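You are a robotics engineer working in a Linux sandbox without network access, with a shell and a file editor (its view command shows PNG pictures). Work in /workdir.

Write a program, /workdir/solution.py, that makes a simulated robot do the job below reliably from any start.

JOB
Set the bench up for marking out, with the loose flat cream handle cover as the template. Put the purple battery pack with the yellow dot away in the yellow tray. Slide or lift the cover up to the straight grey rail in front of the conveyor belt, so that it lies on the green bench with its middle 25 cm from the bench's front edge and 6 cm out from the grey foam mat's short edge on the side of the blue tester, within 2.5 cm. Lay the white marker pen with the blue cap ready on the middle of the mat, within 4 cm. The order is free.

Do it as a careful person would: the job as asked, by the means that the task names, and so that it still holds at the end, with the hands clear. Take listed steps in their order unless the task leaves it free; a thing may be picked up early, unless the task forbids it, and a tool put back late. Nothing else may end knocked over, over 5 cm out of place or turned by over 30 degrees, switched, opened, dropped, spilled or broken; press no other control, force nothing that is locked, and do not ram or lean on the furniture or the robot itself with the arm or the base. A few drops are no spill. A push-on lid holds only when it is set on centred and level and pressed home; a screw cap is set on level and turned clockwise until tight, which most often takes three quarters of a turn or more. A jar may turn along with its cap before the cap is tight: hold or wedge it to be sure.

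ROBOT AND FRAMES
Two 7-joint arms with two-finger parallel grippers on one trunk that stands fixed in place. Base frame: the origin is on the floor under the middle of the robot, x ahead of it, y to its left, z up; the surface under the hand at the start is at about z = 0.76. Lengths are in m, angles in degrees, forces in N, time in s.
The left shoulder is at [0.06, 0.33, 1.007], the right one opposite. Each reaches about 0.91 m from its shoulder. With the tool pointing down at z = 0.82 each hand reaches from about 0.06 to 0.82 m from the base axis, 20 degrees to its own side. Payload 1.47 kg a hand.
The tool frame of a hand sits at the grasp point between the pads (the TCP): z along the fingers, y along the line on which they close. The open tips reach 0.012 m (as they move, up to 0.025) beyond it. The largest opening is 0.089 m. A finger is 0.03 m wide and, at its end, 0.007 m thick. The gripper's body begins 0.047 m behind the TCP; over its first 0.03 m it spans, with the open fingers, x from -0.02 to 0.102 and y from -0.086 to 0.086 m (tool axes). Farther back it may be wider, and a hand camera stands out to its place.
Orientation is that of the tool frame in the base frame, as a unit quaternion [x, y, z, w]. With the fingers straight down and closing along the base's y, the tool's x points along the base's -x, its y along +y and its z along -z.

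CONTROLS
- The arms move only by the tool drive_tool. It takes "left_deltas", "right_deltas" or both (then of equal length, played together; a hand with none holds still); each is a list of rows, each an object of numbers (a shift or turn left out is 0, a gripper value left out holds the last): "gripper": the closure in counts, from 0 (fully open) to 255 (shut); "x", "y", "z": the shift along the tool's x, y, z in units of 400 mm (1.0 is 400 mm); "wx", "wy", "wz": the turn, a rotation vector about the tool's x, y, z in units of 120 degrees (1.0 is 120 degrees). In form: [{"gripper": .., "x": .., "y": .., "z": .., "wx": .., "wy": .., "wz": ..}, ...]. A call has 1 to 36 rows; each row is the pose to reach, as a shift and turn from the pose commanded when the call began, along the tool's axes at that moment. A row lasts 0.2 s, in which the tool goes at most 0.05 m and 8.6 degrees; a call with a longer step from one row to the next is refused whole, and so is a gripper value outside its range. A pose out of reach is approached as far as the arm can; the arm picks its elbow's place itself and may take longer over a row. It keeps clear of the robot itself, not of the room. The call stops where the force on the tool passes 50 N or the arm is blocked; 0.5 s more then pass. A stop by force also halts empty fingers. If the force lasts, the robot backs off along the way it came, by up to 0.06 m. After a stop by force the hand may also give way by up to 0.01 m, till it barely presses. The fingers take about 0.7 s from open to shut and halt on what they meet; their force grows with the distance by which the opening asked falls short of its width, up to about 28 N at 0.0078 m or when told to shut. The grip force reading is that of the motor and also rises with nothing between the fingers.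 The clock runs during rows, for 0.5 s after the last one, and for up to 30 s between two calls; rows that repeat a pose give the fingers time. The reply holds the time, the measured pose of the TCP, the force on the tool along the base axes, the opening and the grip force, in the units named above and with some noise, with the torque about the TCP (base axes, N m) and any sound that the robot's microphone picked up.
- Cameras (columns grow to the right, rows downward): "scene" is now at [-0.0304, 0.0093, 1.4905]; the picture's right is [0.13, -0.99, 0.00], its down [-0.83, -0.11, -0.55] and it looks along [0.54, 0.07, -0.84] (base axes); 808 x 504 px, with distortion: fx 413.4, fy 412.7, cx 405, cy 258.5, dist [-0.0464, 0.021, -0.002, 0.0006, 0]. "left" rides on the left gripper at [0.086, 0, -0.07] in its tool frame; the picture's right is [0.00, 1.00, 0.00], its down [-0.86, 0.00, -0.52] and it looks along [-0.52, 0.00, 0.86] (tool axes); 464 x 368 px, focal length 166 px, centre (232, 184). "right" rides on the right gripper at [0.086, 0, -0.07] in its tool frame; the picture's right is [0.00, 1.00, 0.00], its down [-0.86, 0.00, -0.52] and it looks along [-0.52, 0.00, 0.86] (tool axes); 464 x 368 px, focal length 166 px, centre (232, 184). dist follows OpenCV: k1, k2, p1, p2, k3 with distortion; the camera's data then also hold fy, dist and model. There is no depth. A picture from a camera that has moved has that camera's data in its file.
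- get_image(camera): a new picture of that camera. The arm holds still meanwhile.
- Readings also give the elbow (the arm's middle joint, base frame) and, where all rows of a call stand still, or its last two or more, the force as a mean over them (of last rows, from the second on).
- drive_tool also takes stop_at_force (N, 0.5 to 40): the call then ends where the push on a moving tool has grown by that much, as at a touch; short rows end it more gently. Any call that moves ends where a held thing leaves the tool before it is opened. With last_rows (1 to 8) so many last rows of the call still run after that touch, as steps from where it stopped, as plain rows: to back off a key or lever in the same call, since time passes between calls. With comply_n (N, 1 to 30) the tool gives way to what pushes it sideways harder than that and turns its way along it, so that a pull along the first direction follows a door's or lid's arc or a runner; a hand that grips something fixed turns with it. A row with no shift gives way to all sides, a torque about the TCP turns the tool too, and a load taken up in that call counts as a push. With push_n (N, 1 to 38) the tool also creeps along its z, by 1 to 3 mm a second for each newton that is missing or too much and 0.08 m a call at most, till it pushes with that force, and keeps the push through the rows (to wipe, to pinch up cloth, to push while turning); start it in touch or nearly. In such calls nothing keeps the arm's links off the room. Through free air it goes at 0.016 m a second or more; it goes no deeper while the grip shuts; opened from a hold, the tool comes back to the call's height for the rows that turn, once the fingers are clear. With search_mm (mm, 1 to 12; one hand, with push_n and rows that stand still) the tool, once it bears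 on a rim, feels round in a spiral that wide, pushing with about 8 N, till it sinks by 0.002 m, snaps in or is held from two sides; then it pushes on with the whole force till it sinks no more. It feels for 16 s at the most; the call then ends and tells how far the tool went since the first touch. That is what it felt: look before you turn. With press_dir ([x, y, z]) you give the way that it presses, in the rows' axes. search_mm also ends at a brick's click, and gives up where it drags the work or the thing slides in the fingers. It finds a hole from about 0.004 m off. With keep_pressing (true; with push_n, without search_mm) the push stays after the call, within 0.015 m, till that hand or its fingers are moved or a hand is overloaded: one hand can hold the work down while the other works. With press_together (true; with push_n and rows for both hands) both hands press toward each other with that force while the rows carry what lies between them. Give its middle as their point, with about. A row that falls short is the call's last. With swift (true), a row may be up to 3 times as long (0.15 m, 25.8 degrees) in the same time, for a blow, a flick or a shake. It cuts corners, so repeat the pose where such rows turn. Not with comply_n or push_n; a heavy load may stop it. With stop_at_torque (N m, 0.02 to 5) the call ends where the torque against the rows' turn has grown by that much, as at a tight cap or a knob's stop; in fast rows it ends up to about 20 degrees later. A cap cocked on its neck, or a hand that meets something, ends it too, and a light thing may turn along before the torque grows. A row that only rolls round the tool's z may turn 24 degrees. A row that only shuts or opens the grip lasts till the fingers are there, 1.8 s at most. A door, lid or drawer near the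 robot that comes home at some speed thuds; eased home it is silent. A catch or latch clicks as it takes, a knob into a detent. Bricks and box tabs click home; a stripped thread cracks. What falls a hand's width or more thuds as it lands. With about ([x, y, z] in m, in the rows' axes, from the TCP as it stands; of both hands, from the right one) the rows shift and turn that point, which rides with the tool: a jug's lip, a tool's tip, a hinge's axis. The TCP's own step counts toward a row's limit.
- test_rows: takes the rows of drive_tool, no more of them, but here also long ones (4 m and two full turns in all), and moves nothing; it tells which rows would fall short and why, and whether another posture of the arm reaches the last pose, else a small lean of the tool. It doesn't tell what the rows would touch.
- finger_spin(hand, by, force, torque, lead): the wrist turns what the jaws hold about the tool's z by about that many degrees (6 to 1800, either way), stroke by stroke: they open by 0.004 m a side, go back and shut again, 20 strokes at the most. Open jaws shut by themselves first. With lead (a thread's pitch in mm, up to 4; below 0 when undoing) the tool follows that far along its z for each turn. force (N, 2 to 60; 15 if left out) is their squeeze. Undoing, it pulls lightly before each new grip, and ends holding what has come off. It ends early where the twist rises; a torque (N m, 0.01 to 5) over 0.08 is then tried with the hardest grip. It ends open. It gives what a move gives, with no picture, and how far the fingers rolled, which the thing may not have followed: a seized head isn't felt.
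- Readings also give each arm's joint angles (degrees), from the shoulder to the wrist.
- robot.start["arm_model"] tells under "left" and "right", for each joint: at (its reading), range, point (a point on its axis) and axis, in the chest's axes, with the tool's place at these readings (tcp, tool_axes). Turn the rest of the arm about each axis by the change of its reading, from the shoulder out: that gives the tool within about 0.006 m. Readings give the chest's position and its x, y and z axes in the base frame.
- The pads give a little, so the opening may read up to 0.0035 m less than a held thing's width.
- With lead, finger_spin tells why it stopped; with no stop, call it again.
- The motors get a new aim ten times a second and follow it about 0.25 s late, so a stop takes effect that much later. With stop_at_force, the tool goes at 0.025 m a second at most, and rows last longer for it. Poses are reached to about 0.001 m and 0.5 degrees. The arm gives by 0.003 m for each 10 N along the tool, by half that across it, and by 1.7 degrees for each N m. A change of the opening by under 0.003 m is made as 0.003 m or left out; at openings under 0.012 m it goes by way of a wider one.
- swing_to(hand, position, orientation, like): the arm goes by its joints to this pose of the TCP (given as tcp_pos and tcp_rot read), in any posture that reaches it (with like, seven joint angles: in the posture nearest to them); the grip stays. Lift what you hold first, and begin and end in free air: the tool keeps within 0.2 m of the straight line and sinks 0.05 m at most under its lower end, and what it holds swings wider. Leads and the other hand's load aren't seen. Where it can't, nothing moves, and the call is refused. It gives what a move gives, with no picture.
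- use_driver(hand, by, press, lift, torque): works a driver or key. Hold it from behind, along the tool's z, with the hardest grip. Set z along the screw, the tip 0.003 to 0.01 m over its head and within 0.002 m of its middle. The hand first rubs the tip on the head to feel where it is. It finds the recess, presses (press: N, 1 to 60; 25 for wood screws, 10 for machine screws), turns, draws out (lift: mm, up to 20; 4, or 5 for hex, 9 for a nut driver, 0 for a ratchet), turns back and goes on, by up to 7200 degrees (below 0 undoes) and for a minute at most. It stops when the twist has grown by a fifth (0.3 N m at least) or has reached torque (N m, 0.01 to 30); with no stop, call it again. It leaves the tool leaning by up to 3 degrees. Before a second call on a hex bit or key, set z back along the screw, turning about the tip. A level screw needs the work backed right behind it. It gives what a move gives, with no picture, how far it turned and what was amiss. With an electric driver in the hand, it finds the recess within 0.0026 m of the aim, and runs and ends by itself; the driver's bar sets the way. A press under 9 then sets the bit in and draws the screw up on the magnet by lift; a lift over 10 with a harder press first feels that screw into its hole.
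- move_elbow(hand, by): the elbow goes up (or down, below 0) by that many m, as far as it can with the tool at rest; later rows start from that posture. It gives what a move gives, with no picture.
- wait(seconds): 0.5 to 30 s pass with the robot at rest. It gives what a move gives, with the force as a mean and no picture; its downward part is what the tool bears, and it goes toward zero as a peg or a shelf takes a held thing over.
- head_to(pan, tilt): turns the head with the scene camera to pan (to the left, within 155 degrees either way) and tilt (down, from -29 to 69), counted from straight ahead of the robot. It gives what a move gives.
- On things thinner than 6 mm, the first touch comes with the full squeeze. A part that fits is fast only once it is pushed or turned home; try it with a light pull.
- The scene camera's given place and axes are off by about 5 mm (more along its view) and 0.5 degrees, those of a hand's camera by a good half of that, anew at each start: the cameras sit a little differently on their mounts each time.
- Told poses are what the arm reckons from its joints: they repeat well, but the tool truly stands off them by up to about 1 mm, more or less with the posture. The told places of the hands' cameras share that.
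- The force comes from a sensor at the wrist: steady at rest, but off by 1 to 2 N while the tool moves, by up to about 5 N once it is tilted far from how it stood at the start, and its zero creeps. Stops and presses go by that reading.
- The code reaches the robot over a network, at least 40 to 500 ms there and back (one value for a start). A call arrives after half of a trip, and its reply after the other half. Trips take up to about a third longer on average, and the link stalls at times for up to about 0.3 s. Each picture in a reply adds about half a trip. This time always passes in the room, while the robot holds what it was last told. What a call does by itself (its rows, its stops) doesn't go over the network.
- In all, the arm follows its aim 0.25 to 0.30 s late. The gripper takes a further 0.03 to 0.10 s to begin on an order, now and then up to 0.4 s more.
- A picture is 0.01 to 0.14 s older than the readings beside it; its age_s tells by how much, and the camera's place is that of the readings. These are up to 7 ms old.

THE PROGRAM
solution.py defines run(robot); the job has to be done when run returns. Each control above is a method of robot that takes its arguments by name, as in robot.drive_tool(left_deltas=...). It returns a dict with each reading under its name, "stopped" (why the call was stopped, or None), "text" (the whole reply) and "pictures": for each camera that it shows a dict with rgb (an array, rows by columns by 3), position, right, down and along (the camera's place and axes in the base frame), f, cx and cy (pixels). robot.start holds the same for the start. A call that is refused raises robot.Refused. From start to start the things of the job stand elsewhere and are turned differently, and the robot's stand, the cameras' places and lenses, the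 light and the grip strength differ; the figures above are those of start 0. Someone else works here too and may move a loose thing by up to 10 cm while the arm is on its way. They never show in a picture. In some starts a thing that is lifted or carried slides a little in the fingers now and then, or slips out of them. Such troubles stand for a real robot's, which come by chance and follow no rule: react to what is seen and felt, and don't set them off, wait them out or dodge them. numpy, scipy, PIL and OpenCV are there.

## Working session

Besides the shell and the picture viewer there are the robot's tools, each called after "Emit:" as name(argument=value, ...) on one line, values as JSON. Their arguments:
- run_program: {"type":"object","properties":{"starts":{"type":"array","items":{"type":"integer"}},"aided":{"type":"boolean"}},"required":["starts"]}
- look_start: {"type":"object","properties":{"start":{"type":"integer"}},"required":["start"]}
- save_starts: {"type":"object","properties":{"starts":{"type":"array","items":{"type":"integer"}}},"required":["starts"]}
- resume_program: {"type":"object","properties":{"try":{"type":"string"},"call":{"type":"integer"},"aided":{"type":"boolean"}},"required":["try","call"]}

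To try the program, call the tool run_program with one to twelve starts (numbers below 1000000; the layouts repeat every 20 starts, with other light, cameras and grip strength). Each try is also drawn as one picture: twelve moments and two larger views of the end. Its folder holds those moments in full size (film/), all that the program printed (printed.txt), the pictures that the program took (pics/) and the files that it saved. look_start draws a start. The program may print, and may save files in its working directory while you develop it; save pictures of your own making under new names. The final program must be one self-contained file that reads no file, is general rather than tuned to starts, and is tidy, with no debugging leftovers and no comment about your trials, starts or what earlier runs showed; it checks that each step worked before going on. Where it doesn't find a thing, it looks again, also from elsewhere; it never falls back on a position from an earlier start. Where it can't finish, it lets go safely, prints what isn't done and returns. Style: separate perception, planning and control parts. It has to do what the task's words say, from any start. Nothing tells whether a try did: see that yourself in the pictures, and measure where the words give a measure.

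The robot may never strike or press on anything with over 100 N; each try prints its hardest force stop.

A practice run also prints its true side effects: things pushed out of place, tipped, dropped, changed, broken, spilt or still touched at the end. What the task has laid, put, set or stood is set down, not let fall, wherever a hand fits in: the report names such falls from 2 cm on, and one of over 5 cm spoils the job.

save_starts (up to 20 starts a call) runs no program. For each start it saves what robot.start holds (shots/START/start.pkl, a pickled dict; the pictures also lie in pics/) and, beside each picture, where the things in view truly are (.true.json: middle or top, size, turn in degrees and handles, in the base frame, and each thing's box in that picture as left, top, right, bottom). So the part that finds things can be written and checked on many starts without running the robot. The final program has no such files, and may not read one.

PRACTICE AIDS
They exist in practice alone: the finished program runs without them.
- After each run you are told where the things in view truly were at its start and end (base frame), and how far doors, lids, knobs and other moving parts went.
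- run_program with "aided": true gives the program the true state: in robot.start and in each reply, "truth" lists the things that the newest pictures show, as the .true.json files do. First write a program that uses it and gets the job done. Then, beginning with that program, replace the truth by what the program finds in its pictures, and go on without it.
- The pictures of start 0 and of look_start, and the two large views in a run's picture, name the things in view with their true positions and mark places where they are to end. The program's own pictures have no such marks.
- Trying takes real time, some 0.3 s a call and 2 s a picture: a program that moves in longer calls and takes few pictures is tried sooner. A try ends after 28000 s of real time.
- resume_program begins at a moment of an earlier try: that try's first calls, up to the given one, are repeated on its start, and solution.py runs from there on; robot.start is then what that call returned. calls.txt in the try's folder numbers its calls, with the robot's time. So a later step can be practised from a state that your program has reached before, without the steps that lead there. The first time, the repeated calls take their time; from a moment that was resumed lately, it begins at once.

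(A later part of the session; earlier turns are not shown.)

View /workdir/dev/o.png

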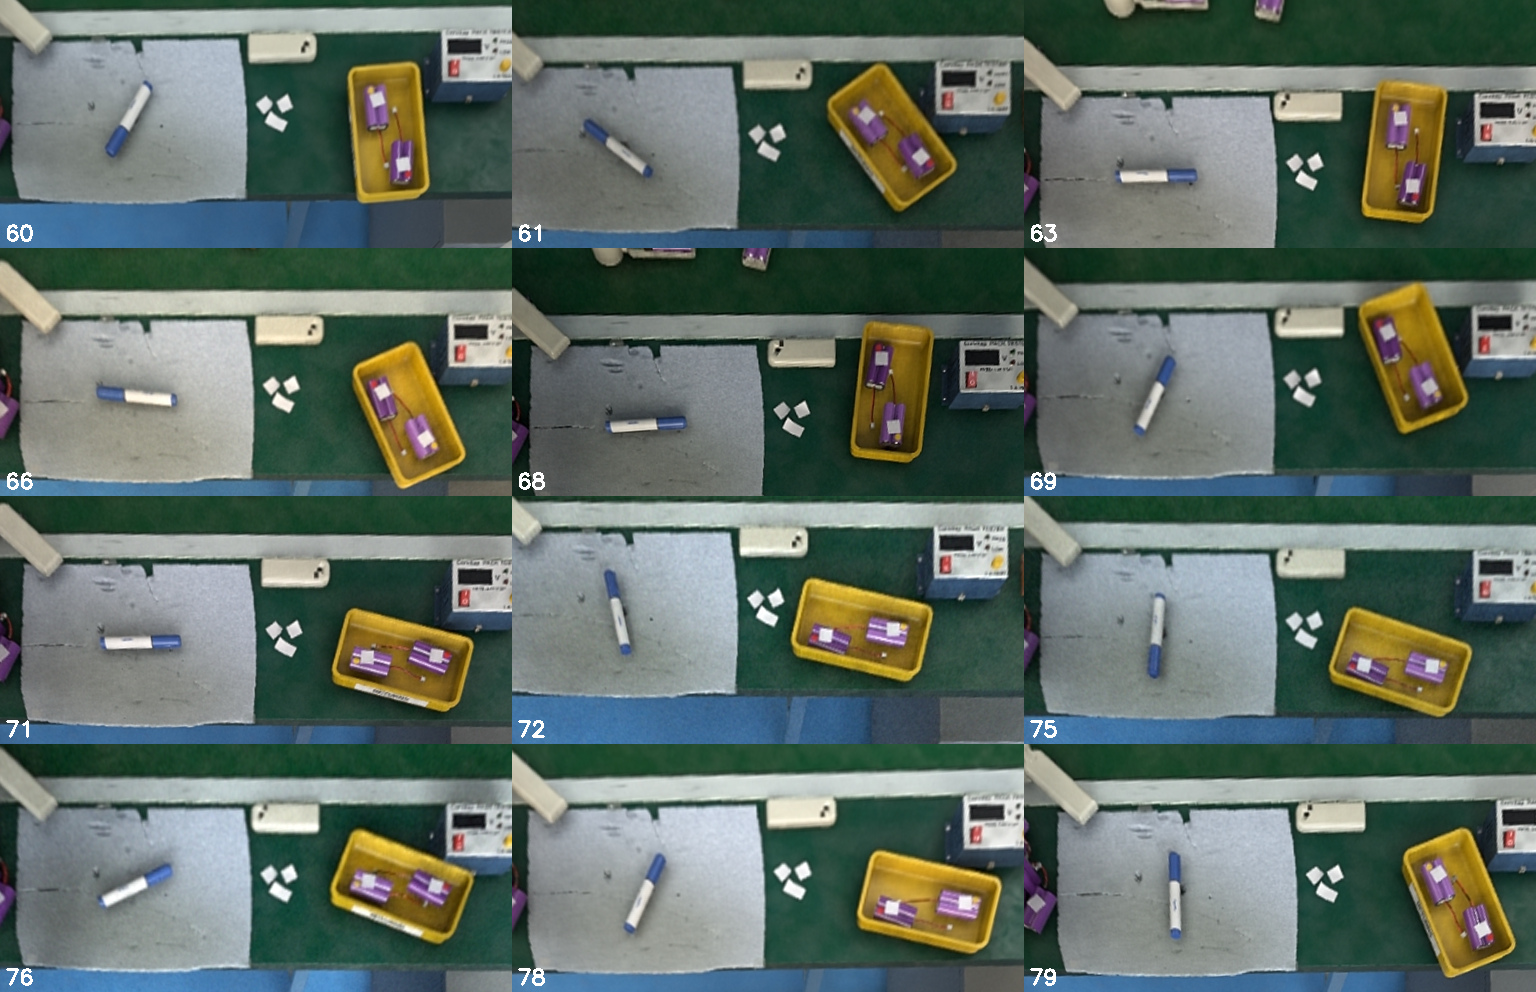

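View /workdir/dev/o2.png

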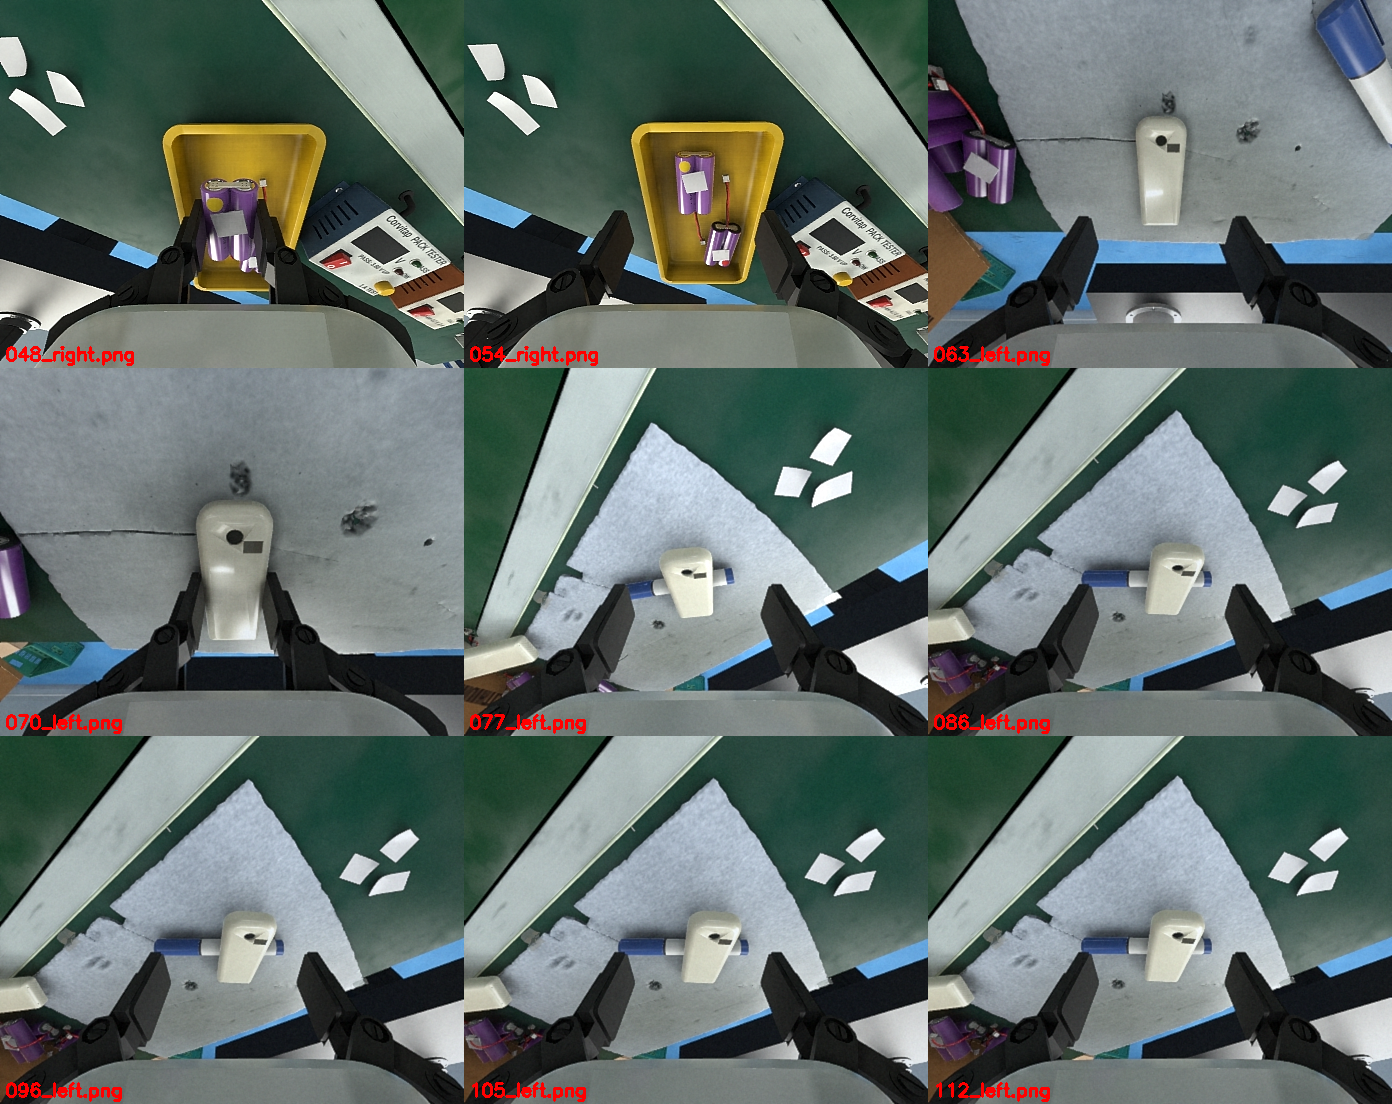

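```bash
cd /workdir/dev && wc -l part*.py && cat part4.py && cat ../runs/015_start61/printed.txt | head -100
```

```text
  145 part0.py
  338 part1.py
  160 part2.py
  283 part3.py
  247 part4.py
 1173 total


# ----------------------------------------------------------------------------------------
# The job: look, plan, move and check, thing by thing
# ----------------------------------------------------------------------------------------

HEAD_VIEWS = ((4, 52), (14, 48), (-8, 56))
ROUNDS = 3
ATTEMPTS = 8
AIM = {COVER: 0.012, PEN: 0.018}
ALLOWED = {COVER: 0.025, PEN: 0.04}


class Job:
    """What is known of the bench and the things on it, and the order of the work."""

    def __init__(self, robot):
        self.rig = Rig(robot)
        self.arms = {hand: Arm(self.rig, hand) for hand in SIDE}
        self.bench = None
        self.scene_correction = np.zeros(2)
        self.places = dict.fromkeys((PACK, COVER, PEN, TRAY))
        self.stored = []
        self.fallen = set()
        self.dot_seen = False

    def do(self):
        for arm in self.arms.values():
            arm.unfold()
        self.measure_bench()
        self.measure_tray()
        self.take_stock()
        for _ in range(ROUNDS):
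            for thing in (PACK, COVER, PEN):
                self.bring(thing)
            self.take_stock()
            if not self.undone(AIM):
                return

    def undone(self, tolerances):
        return [thing for thing in (PACK, COVER, PEN) if not self.in_place(thing, tolerances)]

    def in_place(self, thing, tolerances):
        """Whether a thing lies at its goal; one that fell there has yet to be set down."""
        pose = self.places[thing]
        if pose is None or thing in self.fallen:
            return False
        if thing is PACK:
            return self.places[TRAY] is not None and in_tray(pose, self.places[TRAY])
        goal = self.goals(thing)[0]
        return (distance(pose, goal) <= tolerances[thing]
                and abs(wrap(pose.heading - goal.heading, 180)) <= 8)

    def goals(self, thing):
        if thing is PACK:
            return [pack_goal(self.places[TRAY], self.stored)]
        if thing is COVER:
            return [cover_goal(self.bench).moved(turn=turn) for turn in (0, 180)]
        return [self.bench.mat._replace(heading=self.places[PEN].heading + turn)
                for turn in (0, -45, 45, -90, 90)]

    def use(self, hand):
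        """The arm that is to work next, with the other one out of its way."""
        for arm in self.arms.values():
            if arm.hand != hand:
                arm.park(self.bench)
        return self.arms[hand]

    def overview(self):
        self.park()
        return Picture(self.rig.shoot("scene"), correction=self.scene_correction)

    def park(self):
        for arm in self.arms.values():
            arm.park(self.bench)

    def look_both_ways(self, place):
        """Two pictures with the hand turned opposite ways, so that the camera's errors cancel."""
        arm = self.use(min(SIDE, key=lambda hand: distance(place, SHOULDER[hand])))
        spot = gate(self.bench, arm.hand, place)
        yaws = sorted((self.bench.mat.heading + turn for turn in (90, -90)),
                      key=lambda yaw: abs(yaw - arm.tool.heading))
        return [arm.look_from(self.bench, spot._replace(heading=yaw)) for yaw in yaws]

    def views(self):
        """Pictures of the work place from one viewpoint after another."""
        yield self.overview()
        for out in (-0.2, 0.05, 0.25):
            yield from self.look_both_ways(self.bench.place(0.13, out))

    def measure_bench(self):
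        """Finds the mat from the head, then measures the edges that count from close by."""
        for pan, tilt in HEAD_VIEWS:
            self.rig.act("head_to", pan=pan, tilt=tilt)
            scene = self.overview()
            mat = find_mat(scene)
            if mat is not None:
                break
        else:
            raise Setback("the foam mat is not to be seen")
        side = tester_side(scene, mat)
        rough = find_edges(scene, mat, side)
        self.bench = Bench(mat, side, -MAT.width / 2, MAT.width / 2 + 0.02, MAT.length / 2)
        close = np.empty((0, 3))
        for depth, out in ((0.15, 0.04), (0.09, 0.0), (0.2, 0.08)):
            pictures = self.look_both_ways(self.bench.place(depth, out))
            close = np.ma.masked_invalid([*close, *(find_edges(p, mat, side) for p in pictures)])
            if close.count(axis=0).all():
                break
        else:
            raise Setback("the edges of the bench, the rail and the mat are not all to be seen")
        front, rail, edge = np.ma.median(close, axis=0)
        along, across = np.clip(np.nan_to_num([rail - rough[1], edge - rough[2]]), -0.02, 0.02)
        centred = mat.moved(along, side * across)
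        self.scene_correction = centred.xy - mat.xy
        self.bench = Bench(centred, side, front - along, rail - along, edge - across)

    def measure_tray(self):
        """Finds the tray and the packs that are stored in it, and measures them from above."""
        self.places[TRAY] = None
        for picture in self.views():
            rough = find(picture, TRAY, self.bench.area(0.0, 0.5))
            if rough is None:
                continue
            pictures = self.look_both_ways(rough)
            poses = [find(close, TRAY, around(rough, 0.04)) for close in pictures]
            if any(poses):
                tray = self.places[TRAY] = mean_pose([pose for pose in poses if pose])
                views = [[pose for dot, pose in find_packs(close, around(tray, 0.1))
                          if dot < DOT_LEAST and in_tray(pose, tray)] for close in pictures]
                self.stored = max(views, key=len)
                return

    def spot(self, picture, thing, near=None):
        """Where a picture shows a thing, on the work place or near a given pose."""
        area = self.bench.area(0.03 - MAT.length, 0.45 if thing is PACK else 0.2)
        if near is not None:
            area = overlap(area, around(near, 0.15))
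        if thing is PEN:
            return find(picture, PEN, area)
        if thing is COVER:
            return find_cover(picture, area, self.bench)
        for dot, pose in find_packs(picture, area):
            if any(coincide(PACK, pose, other) for other in self.stored):
                continue
            if dot < DOT_LEAST and near is not None:
                return pose._replace(heading=near.heading + wrap(pose.heading - near.heading, 180))
            self.dot_seen = dot >= DOT_LEAST
            return pose
        return None

    def search(self, thing):
        for picture in self.views():
            self.places[thing] = self.spot(picture, thing)
            if self.places[thing] is not None:
                return

    def take_stock(self):
        """Looks over the whole bench and notes what is not where it was last measured."""
        scene = self.overview()
        tray = find(scene, TRAY, self.bench.area(0.0, 0.5))
        if tray and self.places[TRAY] and distance(tray, self.places[TRAY]) > 0.025:
            self.measure_tray()
        for thing in (PACK, COVER, PEN):
            known, seen = self.places[thing], self.spot(scene, thing)
            if known is None or seen is None or distance(known, seen) > 0.018:
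                self.places[thing] = seen

    def bring(self, thing):
        """Moves a thing to its goal, starting afresh from a new look after every setback."""
        for _ in range(ATTEMPTS):
            if thing is PACK and self.places[TRAY] is None:
                self.measure_tray()
            if self.places[thing] is None:
                self.search(thing)
            if self.places[thing] is None or (thing is PACK and self.places[TRAY] is None):
                return
            if self.in_place(thing, AIM):
                return
            move = self.next_move(thing)
            if move is None:
                return
            self.attempt(thing, move)

    def next_move(self, thing):
        others = [(other, pose) for other, pose in self.places.items()
                  if pose is not None and other not in (thing, TRAY)]
        goals = [goal for goal in self.goals(thing) if room(goal.point(landing(thing)), others) > 0]
        others += [(PACK, pose) for pose in self.stored]
        if self.places[TRAY] is not None:
            others += walls(self.places[TRAY])
        return plan(self.bench, thing, self.places[thing], goals, others)

    def attempt(self, thing, move):
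        """One go at a move: a close look first, and another at what came of it."""
        arm, expected = self.use(move.hand), self.places[thing]
        carrier = Carrier(arm, self.bench, thing, move)
        try:
            arm.hover(self.bench, tool_pose(move, expected))
            seen = self.places[thing] = self.spot(arm.picture(), thing, expected)
            if seen is None:
                return
            period = 180 if thing is COVER else 360
            turn = 0.0 if move.slide else wrap(seen.heading - expected.heading, period)
            if distance(seen, expected) > 0.025 or abs(turn) > 18:
                return
            self.handle(carrier, seen._replace(heading=expected.heading + turn))
        except Setback as setback:
            print(f"{thing.name}: {setback}")
            carrier.recover()
            if carrier.lifted:
                self.fallen.add(thing)
        self.places[thing] = self.spot(arm.picture(), thing, arm.tool.moved(turn=move.flip))

    def handle(self, carrier, pose):
        """Slides a thing, or takes it up, carries it and sets it down."""
        thing, target = carrier.thing, carrier.move.target
        if thing is PACK and not self.dot_seen and PACK not in self.fallen:
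            raise Setback("no yellow dot is to be seen on it")
        if carrier.move.slide:
            carrier.slide(pose)
            return
        carrier.pick(pose)
        if thing is PACK and in_tray(target, self.places[TRAY]):
            carrier.carry_to_tray(target)
            if not tray_lies_at(carrier.arm.picture(), self.places[TRAY]):
                self.places[TRAY] = None
                raise Setback("the tray is not where it was")
        else:
            carrier.carry(target)
        carrier.place(target)
        self.fallen.discard(thing)


def run(robot):
    job = Job(robot)
    try:
        job.do()
    except Setback as setback:
        print(f"Stopped early: {setback}")
        with suppress(Setback):
            job.park()
    undone = job.undone(ALLOWED)
    for thing in undone:
        print(f"Not done: the {thing.name} has not been set down in its place.")
    if not undone:
        print("Done: the pack is in the tray, the cover at the rail and the pen on the mat.")
handle cover: the left arm was stopped: stopped in row 8 (left hand): the held thing left the tool; the commanded pose is now the measured one
marker pen: a finger landed on something
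marker pen: a finger landed on something
marker pen: a finger landed on something
marker pen: a finger landed on something
marker pen: a finger landed on something
marker pen: a finger landed on something
marker pen: a finger landed on something
marker pen: a finger landed on something
Done: the pack is in the tray, the cover at the rail and the pen on the mat.
```

```bash
cd /workdir/dev && cat part2.py part3.py
```

```text
# ----------------------------------------------------------------------------------------
# Planning: where things go, and which hand takes them there in which grasp
# ----------------------------------------------------------------------------------------

MAX_REACH = 0.705
HIGH_REACH = 0.66
MAX_WRIST = 155.0
CAMERA_REACH = 0.11
WRIST_RADIUS = 0.045
RIM_RUN_UP = 0.18

Move = namedtuple("Move", "hand shift flip margin target slide", defaults=[False])


def azimuth(hand, place):
    return float(np.degrees(np.arctan2(place[1] - SHOULDER[hand][1], place[0] - SHOULDER[hand][0])))


def tool_pose(move, pose):
    """The tool's place and yaw for a thing at this pose, with the wrist nearest to mid-range."""
    tool = pose.moved(along=move.shift, turn=move.flip)
    middle = azimuth(move.hand, tool)
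    return tool._replace(heading=middle + wrap(tool.heading - middle))


def gate(bench, hand, tool):
    """The nearest pose, well inside the bench, where the hand can rise and turn beside the carton."""
    depth, out = bench.measure(tool)
    place = bench.place(max(depth, 0.06), max(out, -MAT.length / 2 - 0.02)).xy
    arm = place - SHOULDER[hand][:2]
    return Pose(*(SHOULDER[hand][:2] + arm * min(1.0, HIGH_REACH / np.hypot(*arm))), tool.heading)


def effort(bench, hand, tool):
    """How hard a tool pose is for the arm; infinite out of reach or under the carton's flap."""
    reach = distance(tool, SHOULDER[hand])
    wrist = max(abs(tool.heading - azimuth(hand, place)) for place in (tool, gate(bench, hand, tool)))
    to_flap = MAT.length + min(bench.measure(tool)[1] - WRIST_RADIUS,
                               bench.measure(tool.moved(CAMERA_REACH))[1] - 0.03)
    if reach > MAX_REACH or wrist > MAX_WRIST or to_flap < 0:
        return np.inf
    return (reach / MAX_REACH) ** 8 + (wrist / MAX_WRIST) ** 4 + np.exp(-to_flap / 0.02)


def fingers(thing, margin):
    """Points under both fingertips when they stand a margin off a thing's sides."""
    inner = thing.width / 2 + margin
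    return np.vstack([grid(-FINGER_WIDTH / 2, FINGER_WIDTH / 2, s * inner,
                           s * (inner + FINGER_THICKNESS), 0.005) for s in (-1, 1)])


def landing(thing):
    """Points that must be free to set a thing down: under it, the fingers and a pack's lead."""
    lead = grid(0.0, thing.length / 2 + (LEAD_LENGTH if thing is PACK else 0.0), 0.0, 0.0, 0.006)
    return np.vstack([footprint(thing), fingers(thing, 0.005), lead])


def room(points, obstacles):
    """The free distance from some points to the nearest of the (thing, pose) obstacles."""
    return min((gap(points, thing, pose) for thing, pose in obstacles), default=1.0)


def walls(tray):
    """The tray's four walls as obstacles."""
    long, short = (Thing("wall", size, TRAY_WALL, TRAY.height) for size in (TRAY.length, TRAY.width))
    along, across = (TRAY.length - TRAY_WALL) / 2, (TRAY.width - TRAY_WALL) / 2
    return [wall for s in (-1, 1) for wall in ((long, tray.moved(0.0, s * across)),
                                               (short, tray.moved(s * along, 0.0, 90)))]


def run_up(bench, hand, start, goal):
    """The pose on the way to the tray from which on a pack's lead might touch the rim."""
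    first, last = (np.array(gate(bench, hand, tool)) for tool in (start, goal))
    share = min(1.0, RIM_RUN_UP / max(distance(first, last), 0.001))
    return Pose(*(last + share * (first - last)))


def cover_goal(bench):
    """Lengthwise along the rail and just short of it."""
    depth = min(COVER_FROM_FRONT, bench.rail - bench.front - COVER.width / 2 - 0.004)
    return bench.place(depth, COVER_FROM_MAT, 90)


def pack_goal(tray, stored):
    """The spot in the tray, lead pointing inward, that is farthest from the packs stored there."""
    spots = [tray.moved(turn=turn).moved(-0.048, across)
             for across in (0.0, -0.011, 0.011) for turn in (0, 180)]
    others = [(PACK, pose) for pose in stored]
    return max(spots, key=lambda spot: min(room(spot.point(landing(PACK)), others), 0.02))


def in_tray(pack, tray):
    inside = np.abs(tray.local(pack.point(footprint(PACK, -0.004))))
    return bool((inside < [TRAY.length / 2 - 0.005, TRAY.width / 2 - 0.005]).all())


def plan_move(bench, thing, start, targets, obstacles):
    """The easiest way for one hand to take a thing to one of the targets, or None."""
    best, least = None, np.inf
    shifts = [shift for shift in np.arange(-3, 4) * 0.012 if abs(shift) < thing.length / 2 - 0.02]
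    for shift, margin in product(shifts, (0.009, 0.005)):
        free = room(start.moved(shift).point(fingers(thing, margin)), obstacles)
        if free < 0.001:
            continue
        awkward = 60 * abs(shift) + 250 * (0.009 - margin) + 300 * max(0.008 - free, 0.0)
        for hand, flip in product(SIDE, (0, 180)):
            move = Move(hand, shift, flip, margin, start)
            grasp = tool_pose(move, start)
            so_far = awkward + effort(bench, hand, grasp)
            for target in targets if so_far < least else ():
                release = tool_pose(move, target)
                cost = (so_far + effort(bench, hand, release)
                        + abs(release.heading - grasp.heading) / 360)
                if cost < least:
                    best, least = move._replace(target=target), cost
    return best


def plan(bench, thing, start, goals, obstacles):
    """The next move: straight to a goal if that can be done, or else one that prepares for it."""
    if thing is PACK and room(start.point(footprint(PACK)), obstacles) < 0.001:
        return plan_slide(bench, start, obstacles)
    return (plan_move(bench, thing, start, goals, obstacles)
            or plan_regrasp(bench, thing, start, goals, obstacles)
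            or (plan_slide(bench, start, obstacles) if thing is PACK else None))


def plan_slide(bench, start, obstacles):
    """A short slide that frees a leaning or hemmed-in pack for the fingers, or None."""
    needed = np.vstack([footprint(PACK), fingers(PACK, 0.009)])

    def merit(spot):
        return min(room(spot.point(needed), obstacles), 0.008) - distance(spot, start) / 10

    spots = [start.moved(*offset) for offset in grid(-0.035, 0.035, -0.035, 0.035, 0.005)]
    target = max([start, *(spot for spot in spots if bench.measure(spot)[0] > 0.03)], key=merit)
    moves = [Move(hand, 0.0, flip, 0.0, target, True) for hand, flip in product(SIDE, (0, 180))]
    cost, move = min((effort(bench, move.hand, tool_pose(move, start)), move) for move in moves)
    return move if np.isfinite(cost) and distance(start, target) > 0.001 else None


def plan_regrasp(bench, thing, start, goals, obstacles):
    """A move to a free spot on the mat from which a goal is easily reached, or None."""
    spots = [bench.place(depth, out, turn) for depth, out in grid(0.08, 0.2, -0.25, -0.07, 0.03)
             for turn in range(0, 360, 45)]
    spots = [spot for spot in spots if room(spot.point(landing(thing)), obstacles) > 0.015]
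    spots = [spot for spot in spots if easily_moved(bench, spot, goals)]
    return plan_move(bench, thing, start, spots, obstacles)


def easily_moved(bench, start, goals):
    """Whether one hand can go from start to a goal with reach and wrist travel to spare."""
    for hand, flip in product(SIDE, (0, 180)):
        move = Move(hand, 0.0, flip, 0.0, start)
        if (effort(bench, hand, tool_pose(move, start)) < 0.7
                and any(np.isfinite(effort(bench, hand, tool_pose(move, goal))) for goal in goals)):
            return True
    return False


# ----------------------------------------------------------------------------------------
# Control: the arms and the cameras
# ----------------------------------------------------------------------------------------

HOVER_Z = 0.845
LOOK_Z = 1.0
PARK_Z = 1.12
TOUCH_FORCE = 3.0
SLIDE_FORCE = 4.0
MAX_ROWS = 36
SHUT = 0.0


class Setback(Exception):
    """A step did not go as it should."""


def pointing_down(yaw):
    c, s = np.cos(np.radians(yaw)), np.sin(np.radians(yaw))
    return Rotation.from_matrix([[c, s, 0], [s, -c, 0], [0, 0, -1]])


class Rig:
    """The robot with its newest readings."""

    def __init__(self, robot):
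        self.robot = robot
        self.readings = robot.start

    def act(self, control, **arguments):
        """Runs a control and tells why it was stopped, if it was."""
        try:
            self.readings = getattr(self.robot, control)(**arguments)
        except self.robot.Refused as refusal:
            raise Setback(f"{control} was refused: {refusal}") from refusal
        return self.readings.get("stopped")

    def shoot(self, camera):
        return self.robot.get_image(camera=camera)["pictures"][camera]


class Arm:
    """One arm, always with its fingers pointing straight down."""

    def __init__(self, rig, hand):
        self.rig, self.hand = rig, hand
        self.parked = False

    def reading(self, name):
        return self.rig.readings[f"{self.hand}_{name}"]

    @property
    def position(self):
        return np.array(self.reading("tcp_pos"), float)

    @property
    def rotation(self):
        return Rotation.from_quat(self.reading("tcp_rot"))

    @property
    def opening(self):
        return float(self.reading("width"))

    @property
    def tips_z(self):
        return self.position[2] - tip_reach(self.opening)

    @property
    def tool(self):
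        """Place and yaw; the yaw is counted through the turns that the wrist has made."""
        x, y, _ = self.rotation.apply([1, 0, 0])
        rough = azimuth(self.hand, self.position) + SIDE[self.hand] * self.reading("joint angles")[6]
        return Pose(*self.position[:2], rough + wrap(np.degrees(np.arctan2(y, x)) - rough))

    def picture(self):
        return Picture(self.rig.shoot(self.hand), (self.position, self.rotation, self.opening))

    def drive(self, rows, opening, **guard):
        if opening is not None:
            counts = int(np.clip(round(255 * (1 - opening / FULL_OPENING)), 0, 255))
            rows = [dict(row, gripper=counts) for row in rows]
        return self.rig.act("drive_tool", **{f"{self.hand}_deltas": rows[:MAX_ROWS]}, **guard)

    def rows_to(self, tool, z, step):
        """Rows along the straight line to a pose."""
        back, yaw = self.rotation.inv(), self.tool.heading
        way = np.array([tool.x, tool.y, z]) - self.position
        count = int(max(1, np.ceil(np.linalg.norm(way) / step), np.ceil(abs(tool.heading - yaw) / 8)))
        rows = []
        for share in np.arange(1, count + 1) / count:
            shift = back.apply(way * share) / 0.4
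            turn = (back * pointing_down(yaw + (tool.heading - yaw) * share)).as_rotvec(degrees=True)
            rows.append(dict(zip(("x", "y", "z", "wx", "wy", "wz"), map(float, (*shift, *turn / 120)))))
        return rows

    def is_at(self, tool, z, tolerance):
        return (np.linalg.norm(self.position - [tool.x, tool.y, z]) < tolerance
                and abs(tool.heading - self.tool.heading) < 1.5)

    def move(self, tool, z, opening=None, step=0.045):
        """Goes straight to a pose and checks that it got there."""
        if opening is None and self.is_at(tool, z, 0.001):
            return
        for _ in range(4):
            stopped = self.drive(self.rows_to(tool, z, step), opening)
            if stopped:
                raise Setback(f"the {self.hand} arm was stopped: {stopped}")
            if self.is_at(tool, z, 0.003):
                return
        raise Setback(f"the {self.hand} hand fell short of its aim")

    def grip(self, opening):
        self.drive([{}], opening)

    def feel_down(self, tool):
        """Lowers the hand gently till it touches; gives the height of the fingertips then."""
        rows = self.rows_to(tool, BENCH_Z - 0.008 + tip_reach(self.opening), 0.0025)
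        if not self.drive(rows, None, stop_at_force=TOUCH_FORCE):
            raise Setback("nothing was felt under the hand")
        return self.tips_z

    def unfold(self):
        """From wherever the arm starts to its parking place, with the wrist in mid-range."""
        self.move(self.tool, max(self.position[2], PARK_Z - 0.02), FULL_OPENING)
        place = self.parking
        stopped = self.rig.act(
            "swing_to", hand=self.hand, position=[place.x, place.y, PARK_Z],
            orientation=pointing_down(place.heading).as_quat().tolist(),
            like=[-SIDE[self.hand] * azimuth(self.hand, place), 0, 0, 105, 0, 75, 0])
        if stopped:
            raise Setback(f"the {self.hand} arm was stopped: {stopped}")
        self.parked = True

    @property
    def parking(self):
        return Pose(0.42, 0.5 * SIDE[self.hand], 0.0)

    def rise(self, bench):
        if self.position[2] < LOOK_Z - 0.01:
            way_up = gate(bench, self.hand, self.tool)
            self.move(way_up, max(self.position[2], HOVER_Z))
            self.move(way_up, LOOK_Z)

    def park(self, bench):
        if not self.parked:
            self.rise(bench)
            self.move(self.parking, PARK_Z)
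            self.parked = True

    def look_from(self, bench, tool):
        """A picture from high over the bench."""
        self.parked = False
        self.rise(bench)
        self.move(tool, LOOK_Z)
        return self.picture()

    def glide(self, bench, tool, z, step):
        """Moves level at a low height; longer ways and larger turns go by the gates."""
        if distance(tool, self.tool) > 0.06 or abs(tool.heading - self.tool.heading) > 20:
            self.move(gate(bench, self.hand, self.tool), z, step=step)
            self.move(gate(bench, self.hand, tool), z, step=step)
        self.move(tool, z, step=step)

    def hover(self, bench, tool):
        """Brings the open hand just over the things on the bench."""
        self.parked = False
        if self.position[2] > HOVER_Z + 0.02:
            way_down = gate(bench, self.hand, tool)
            self.move(way_down, LOOK_Z)
            self.move(way_down, HOVER_Z)
        self.glide(bench, tool, HOVER_Z, 0.04)

    def withdraw(self):
        """Straight up from the bench, and only then wide open."""
        self.move(self.tool, max(self.position[2], HOVER_Z), step=0.015)
        self.grip(FULL_OPENING)


class Carrier:
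    """Carries out one planned move of one thing."""

    def __init__(self, arm, bench, thing, move):
        self.arm, self.bench, self.thing, self.move = arm, bench, thing, move
        self.origin = None

    @property
    def lifted(self):
        """Whether the thing was taken up and has not been set down since."""
        return self.origin is not None

    @property
    def holding(self):
        return self.lifted and self.arm.opening > self.thing.height / 2

    @property
    def carry_z(self):
        """Just high enough to clear the things on the mat, and higher with a hanging lead."""
        return MAT_Z + (0.046 if self.thing is PACK else 0.032) + tip_reach(self.thing.width)

    @property
    def clear_z(self):
        """So high that even a drooping lead clears the tray's rim."""
        droop = LEAD_DROOP if self.thing is PACK else 0.0
        return RIM_Z + droop + 0.007 + tip_reach(self.thing.width)

    def slide(self, pose):
        """Draws the thing over to the target with the shut fingertips pressed lightly on its top."""
        arm, tool = self.arm, tool_pose(self.move, pose)
        arm.move(tool, HOVER_Z, SHUT)
        if arm.feel_down(tool) < BENCH_Z + self.thing.height / 2:
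            raise Setback("the fingertips missed its top")
        end = Pose(*self.move.target.xy, tool.heading)
        arm.drive(arm.rows_to(end, arm.position[2], 0.004), None, push_n=SLIDE_FORCE)
        arm.withdraw()

    def pick(self, pose):
        arm, tool = self.arm, tool_pose(self.move, pose)
        opening = self.thing.width + 2 * self.move.margin
        arm.move(tool, HOVER_Z, opening)
        arm.move(tool, BENCH_Z + 0.035 + tip_reach(opening), step=0.012)
        surface = arm.feel_down(tool)
        if surface > MAT_Z + 0.005:
            raise Setback("a finger landed on something")
        arm.move(tool, surface + 0.0015 + tip_reach(self.thing.width))
        arm.grip(SHUT)
        if not self.held_as_planned(tool.local(pose.xy)[0], surface):
            arm.grip(max(opening, arm.opening + 0.006))
            raise Setback("the fingers did not close on it as planned")
        self.origin = pose
        arm.move(tool, self.carry_z, step=0.01)
        self.check_hold()

    def held_as_planned(self, planned_shift, surface):
        if abs(self.arm.opening - self.thing.width) > 0.005:
            return False
        shift = held_shift(self.arm.picture(), self.thing, self.arm.tool, surface)
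        return shift is not None and abs(shift - planned_shift) < 0.015

    def check_hold(self):
        if not self.holding:
            raise Setback("it left the fingers")

    def carry(self, pose):
        self.arm.glide(self.bench, tool_pose(self.move, pose), self.carry_z, 0.025)
        self.check_hold()

    def carry_high(self, pose):
        arm, goal = self.arm, tool_pose(self.move, pose)
        arm.move(arm.tool, self.clear_z, step=0.012)
        arm.glide(self.bench, goal, self.clear_z, 0.025)
        arm.move(goal, self.carry_z, step=0.012)
        self.check_hold()

    def carry_to_tray(self, pose):
        """Low for as long as the rim is far off, and high for the last stretch."""
        arm, goal = self.arm, tool_pose(self.move, pose)
        if distance(arm.tool, goal) > RIM_RUN_UP:
            arm.glide(self.bench, run_up(self.bench, arm.hand, arm.tool, goal), self.carry_z, 0.025)
        self.carry_high(pose)

    def place(self, pose):
        if self.arm.feel_down(tool_pose(self.move, pose)) > MAT_Z + 0.014:
            raise Setback("it came to rest on something else")
        self.release()

    def release(self):
        self.origin = None
        self.arm.grip(self.arm.opening + 0.01)
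        self.arm.withdraw()

    def recover(self):
        """Sets a thing that is still held back where it came from, and clears the hand."""
        if self.holding:
            with suppress(Setback):
                self.carry_high(self.origin)
        if self.holding:
            with suppress(Setback):
                self.arm.feel_down(self.arm.tool)
            self.release()
        else:
            self.arm.withdraw()
```

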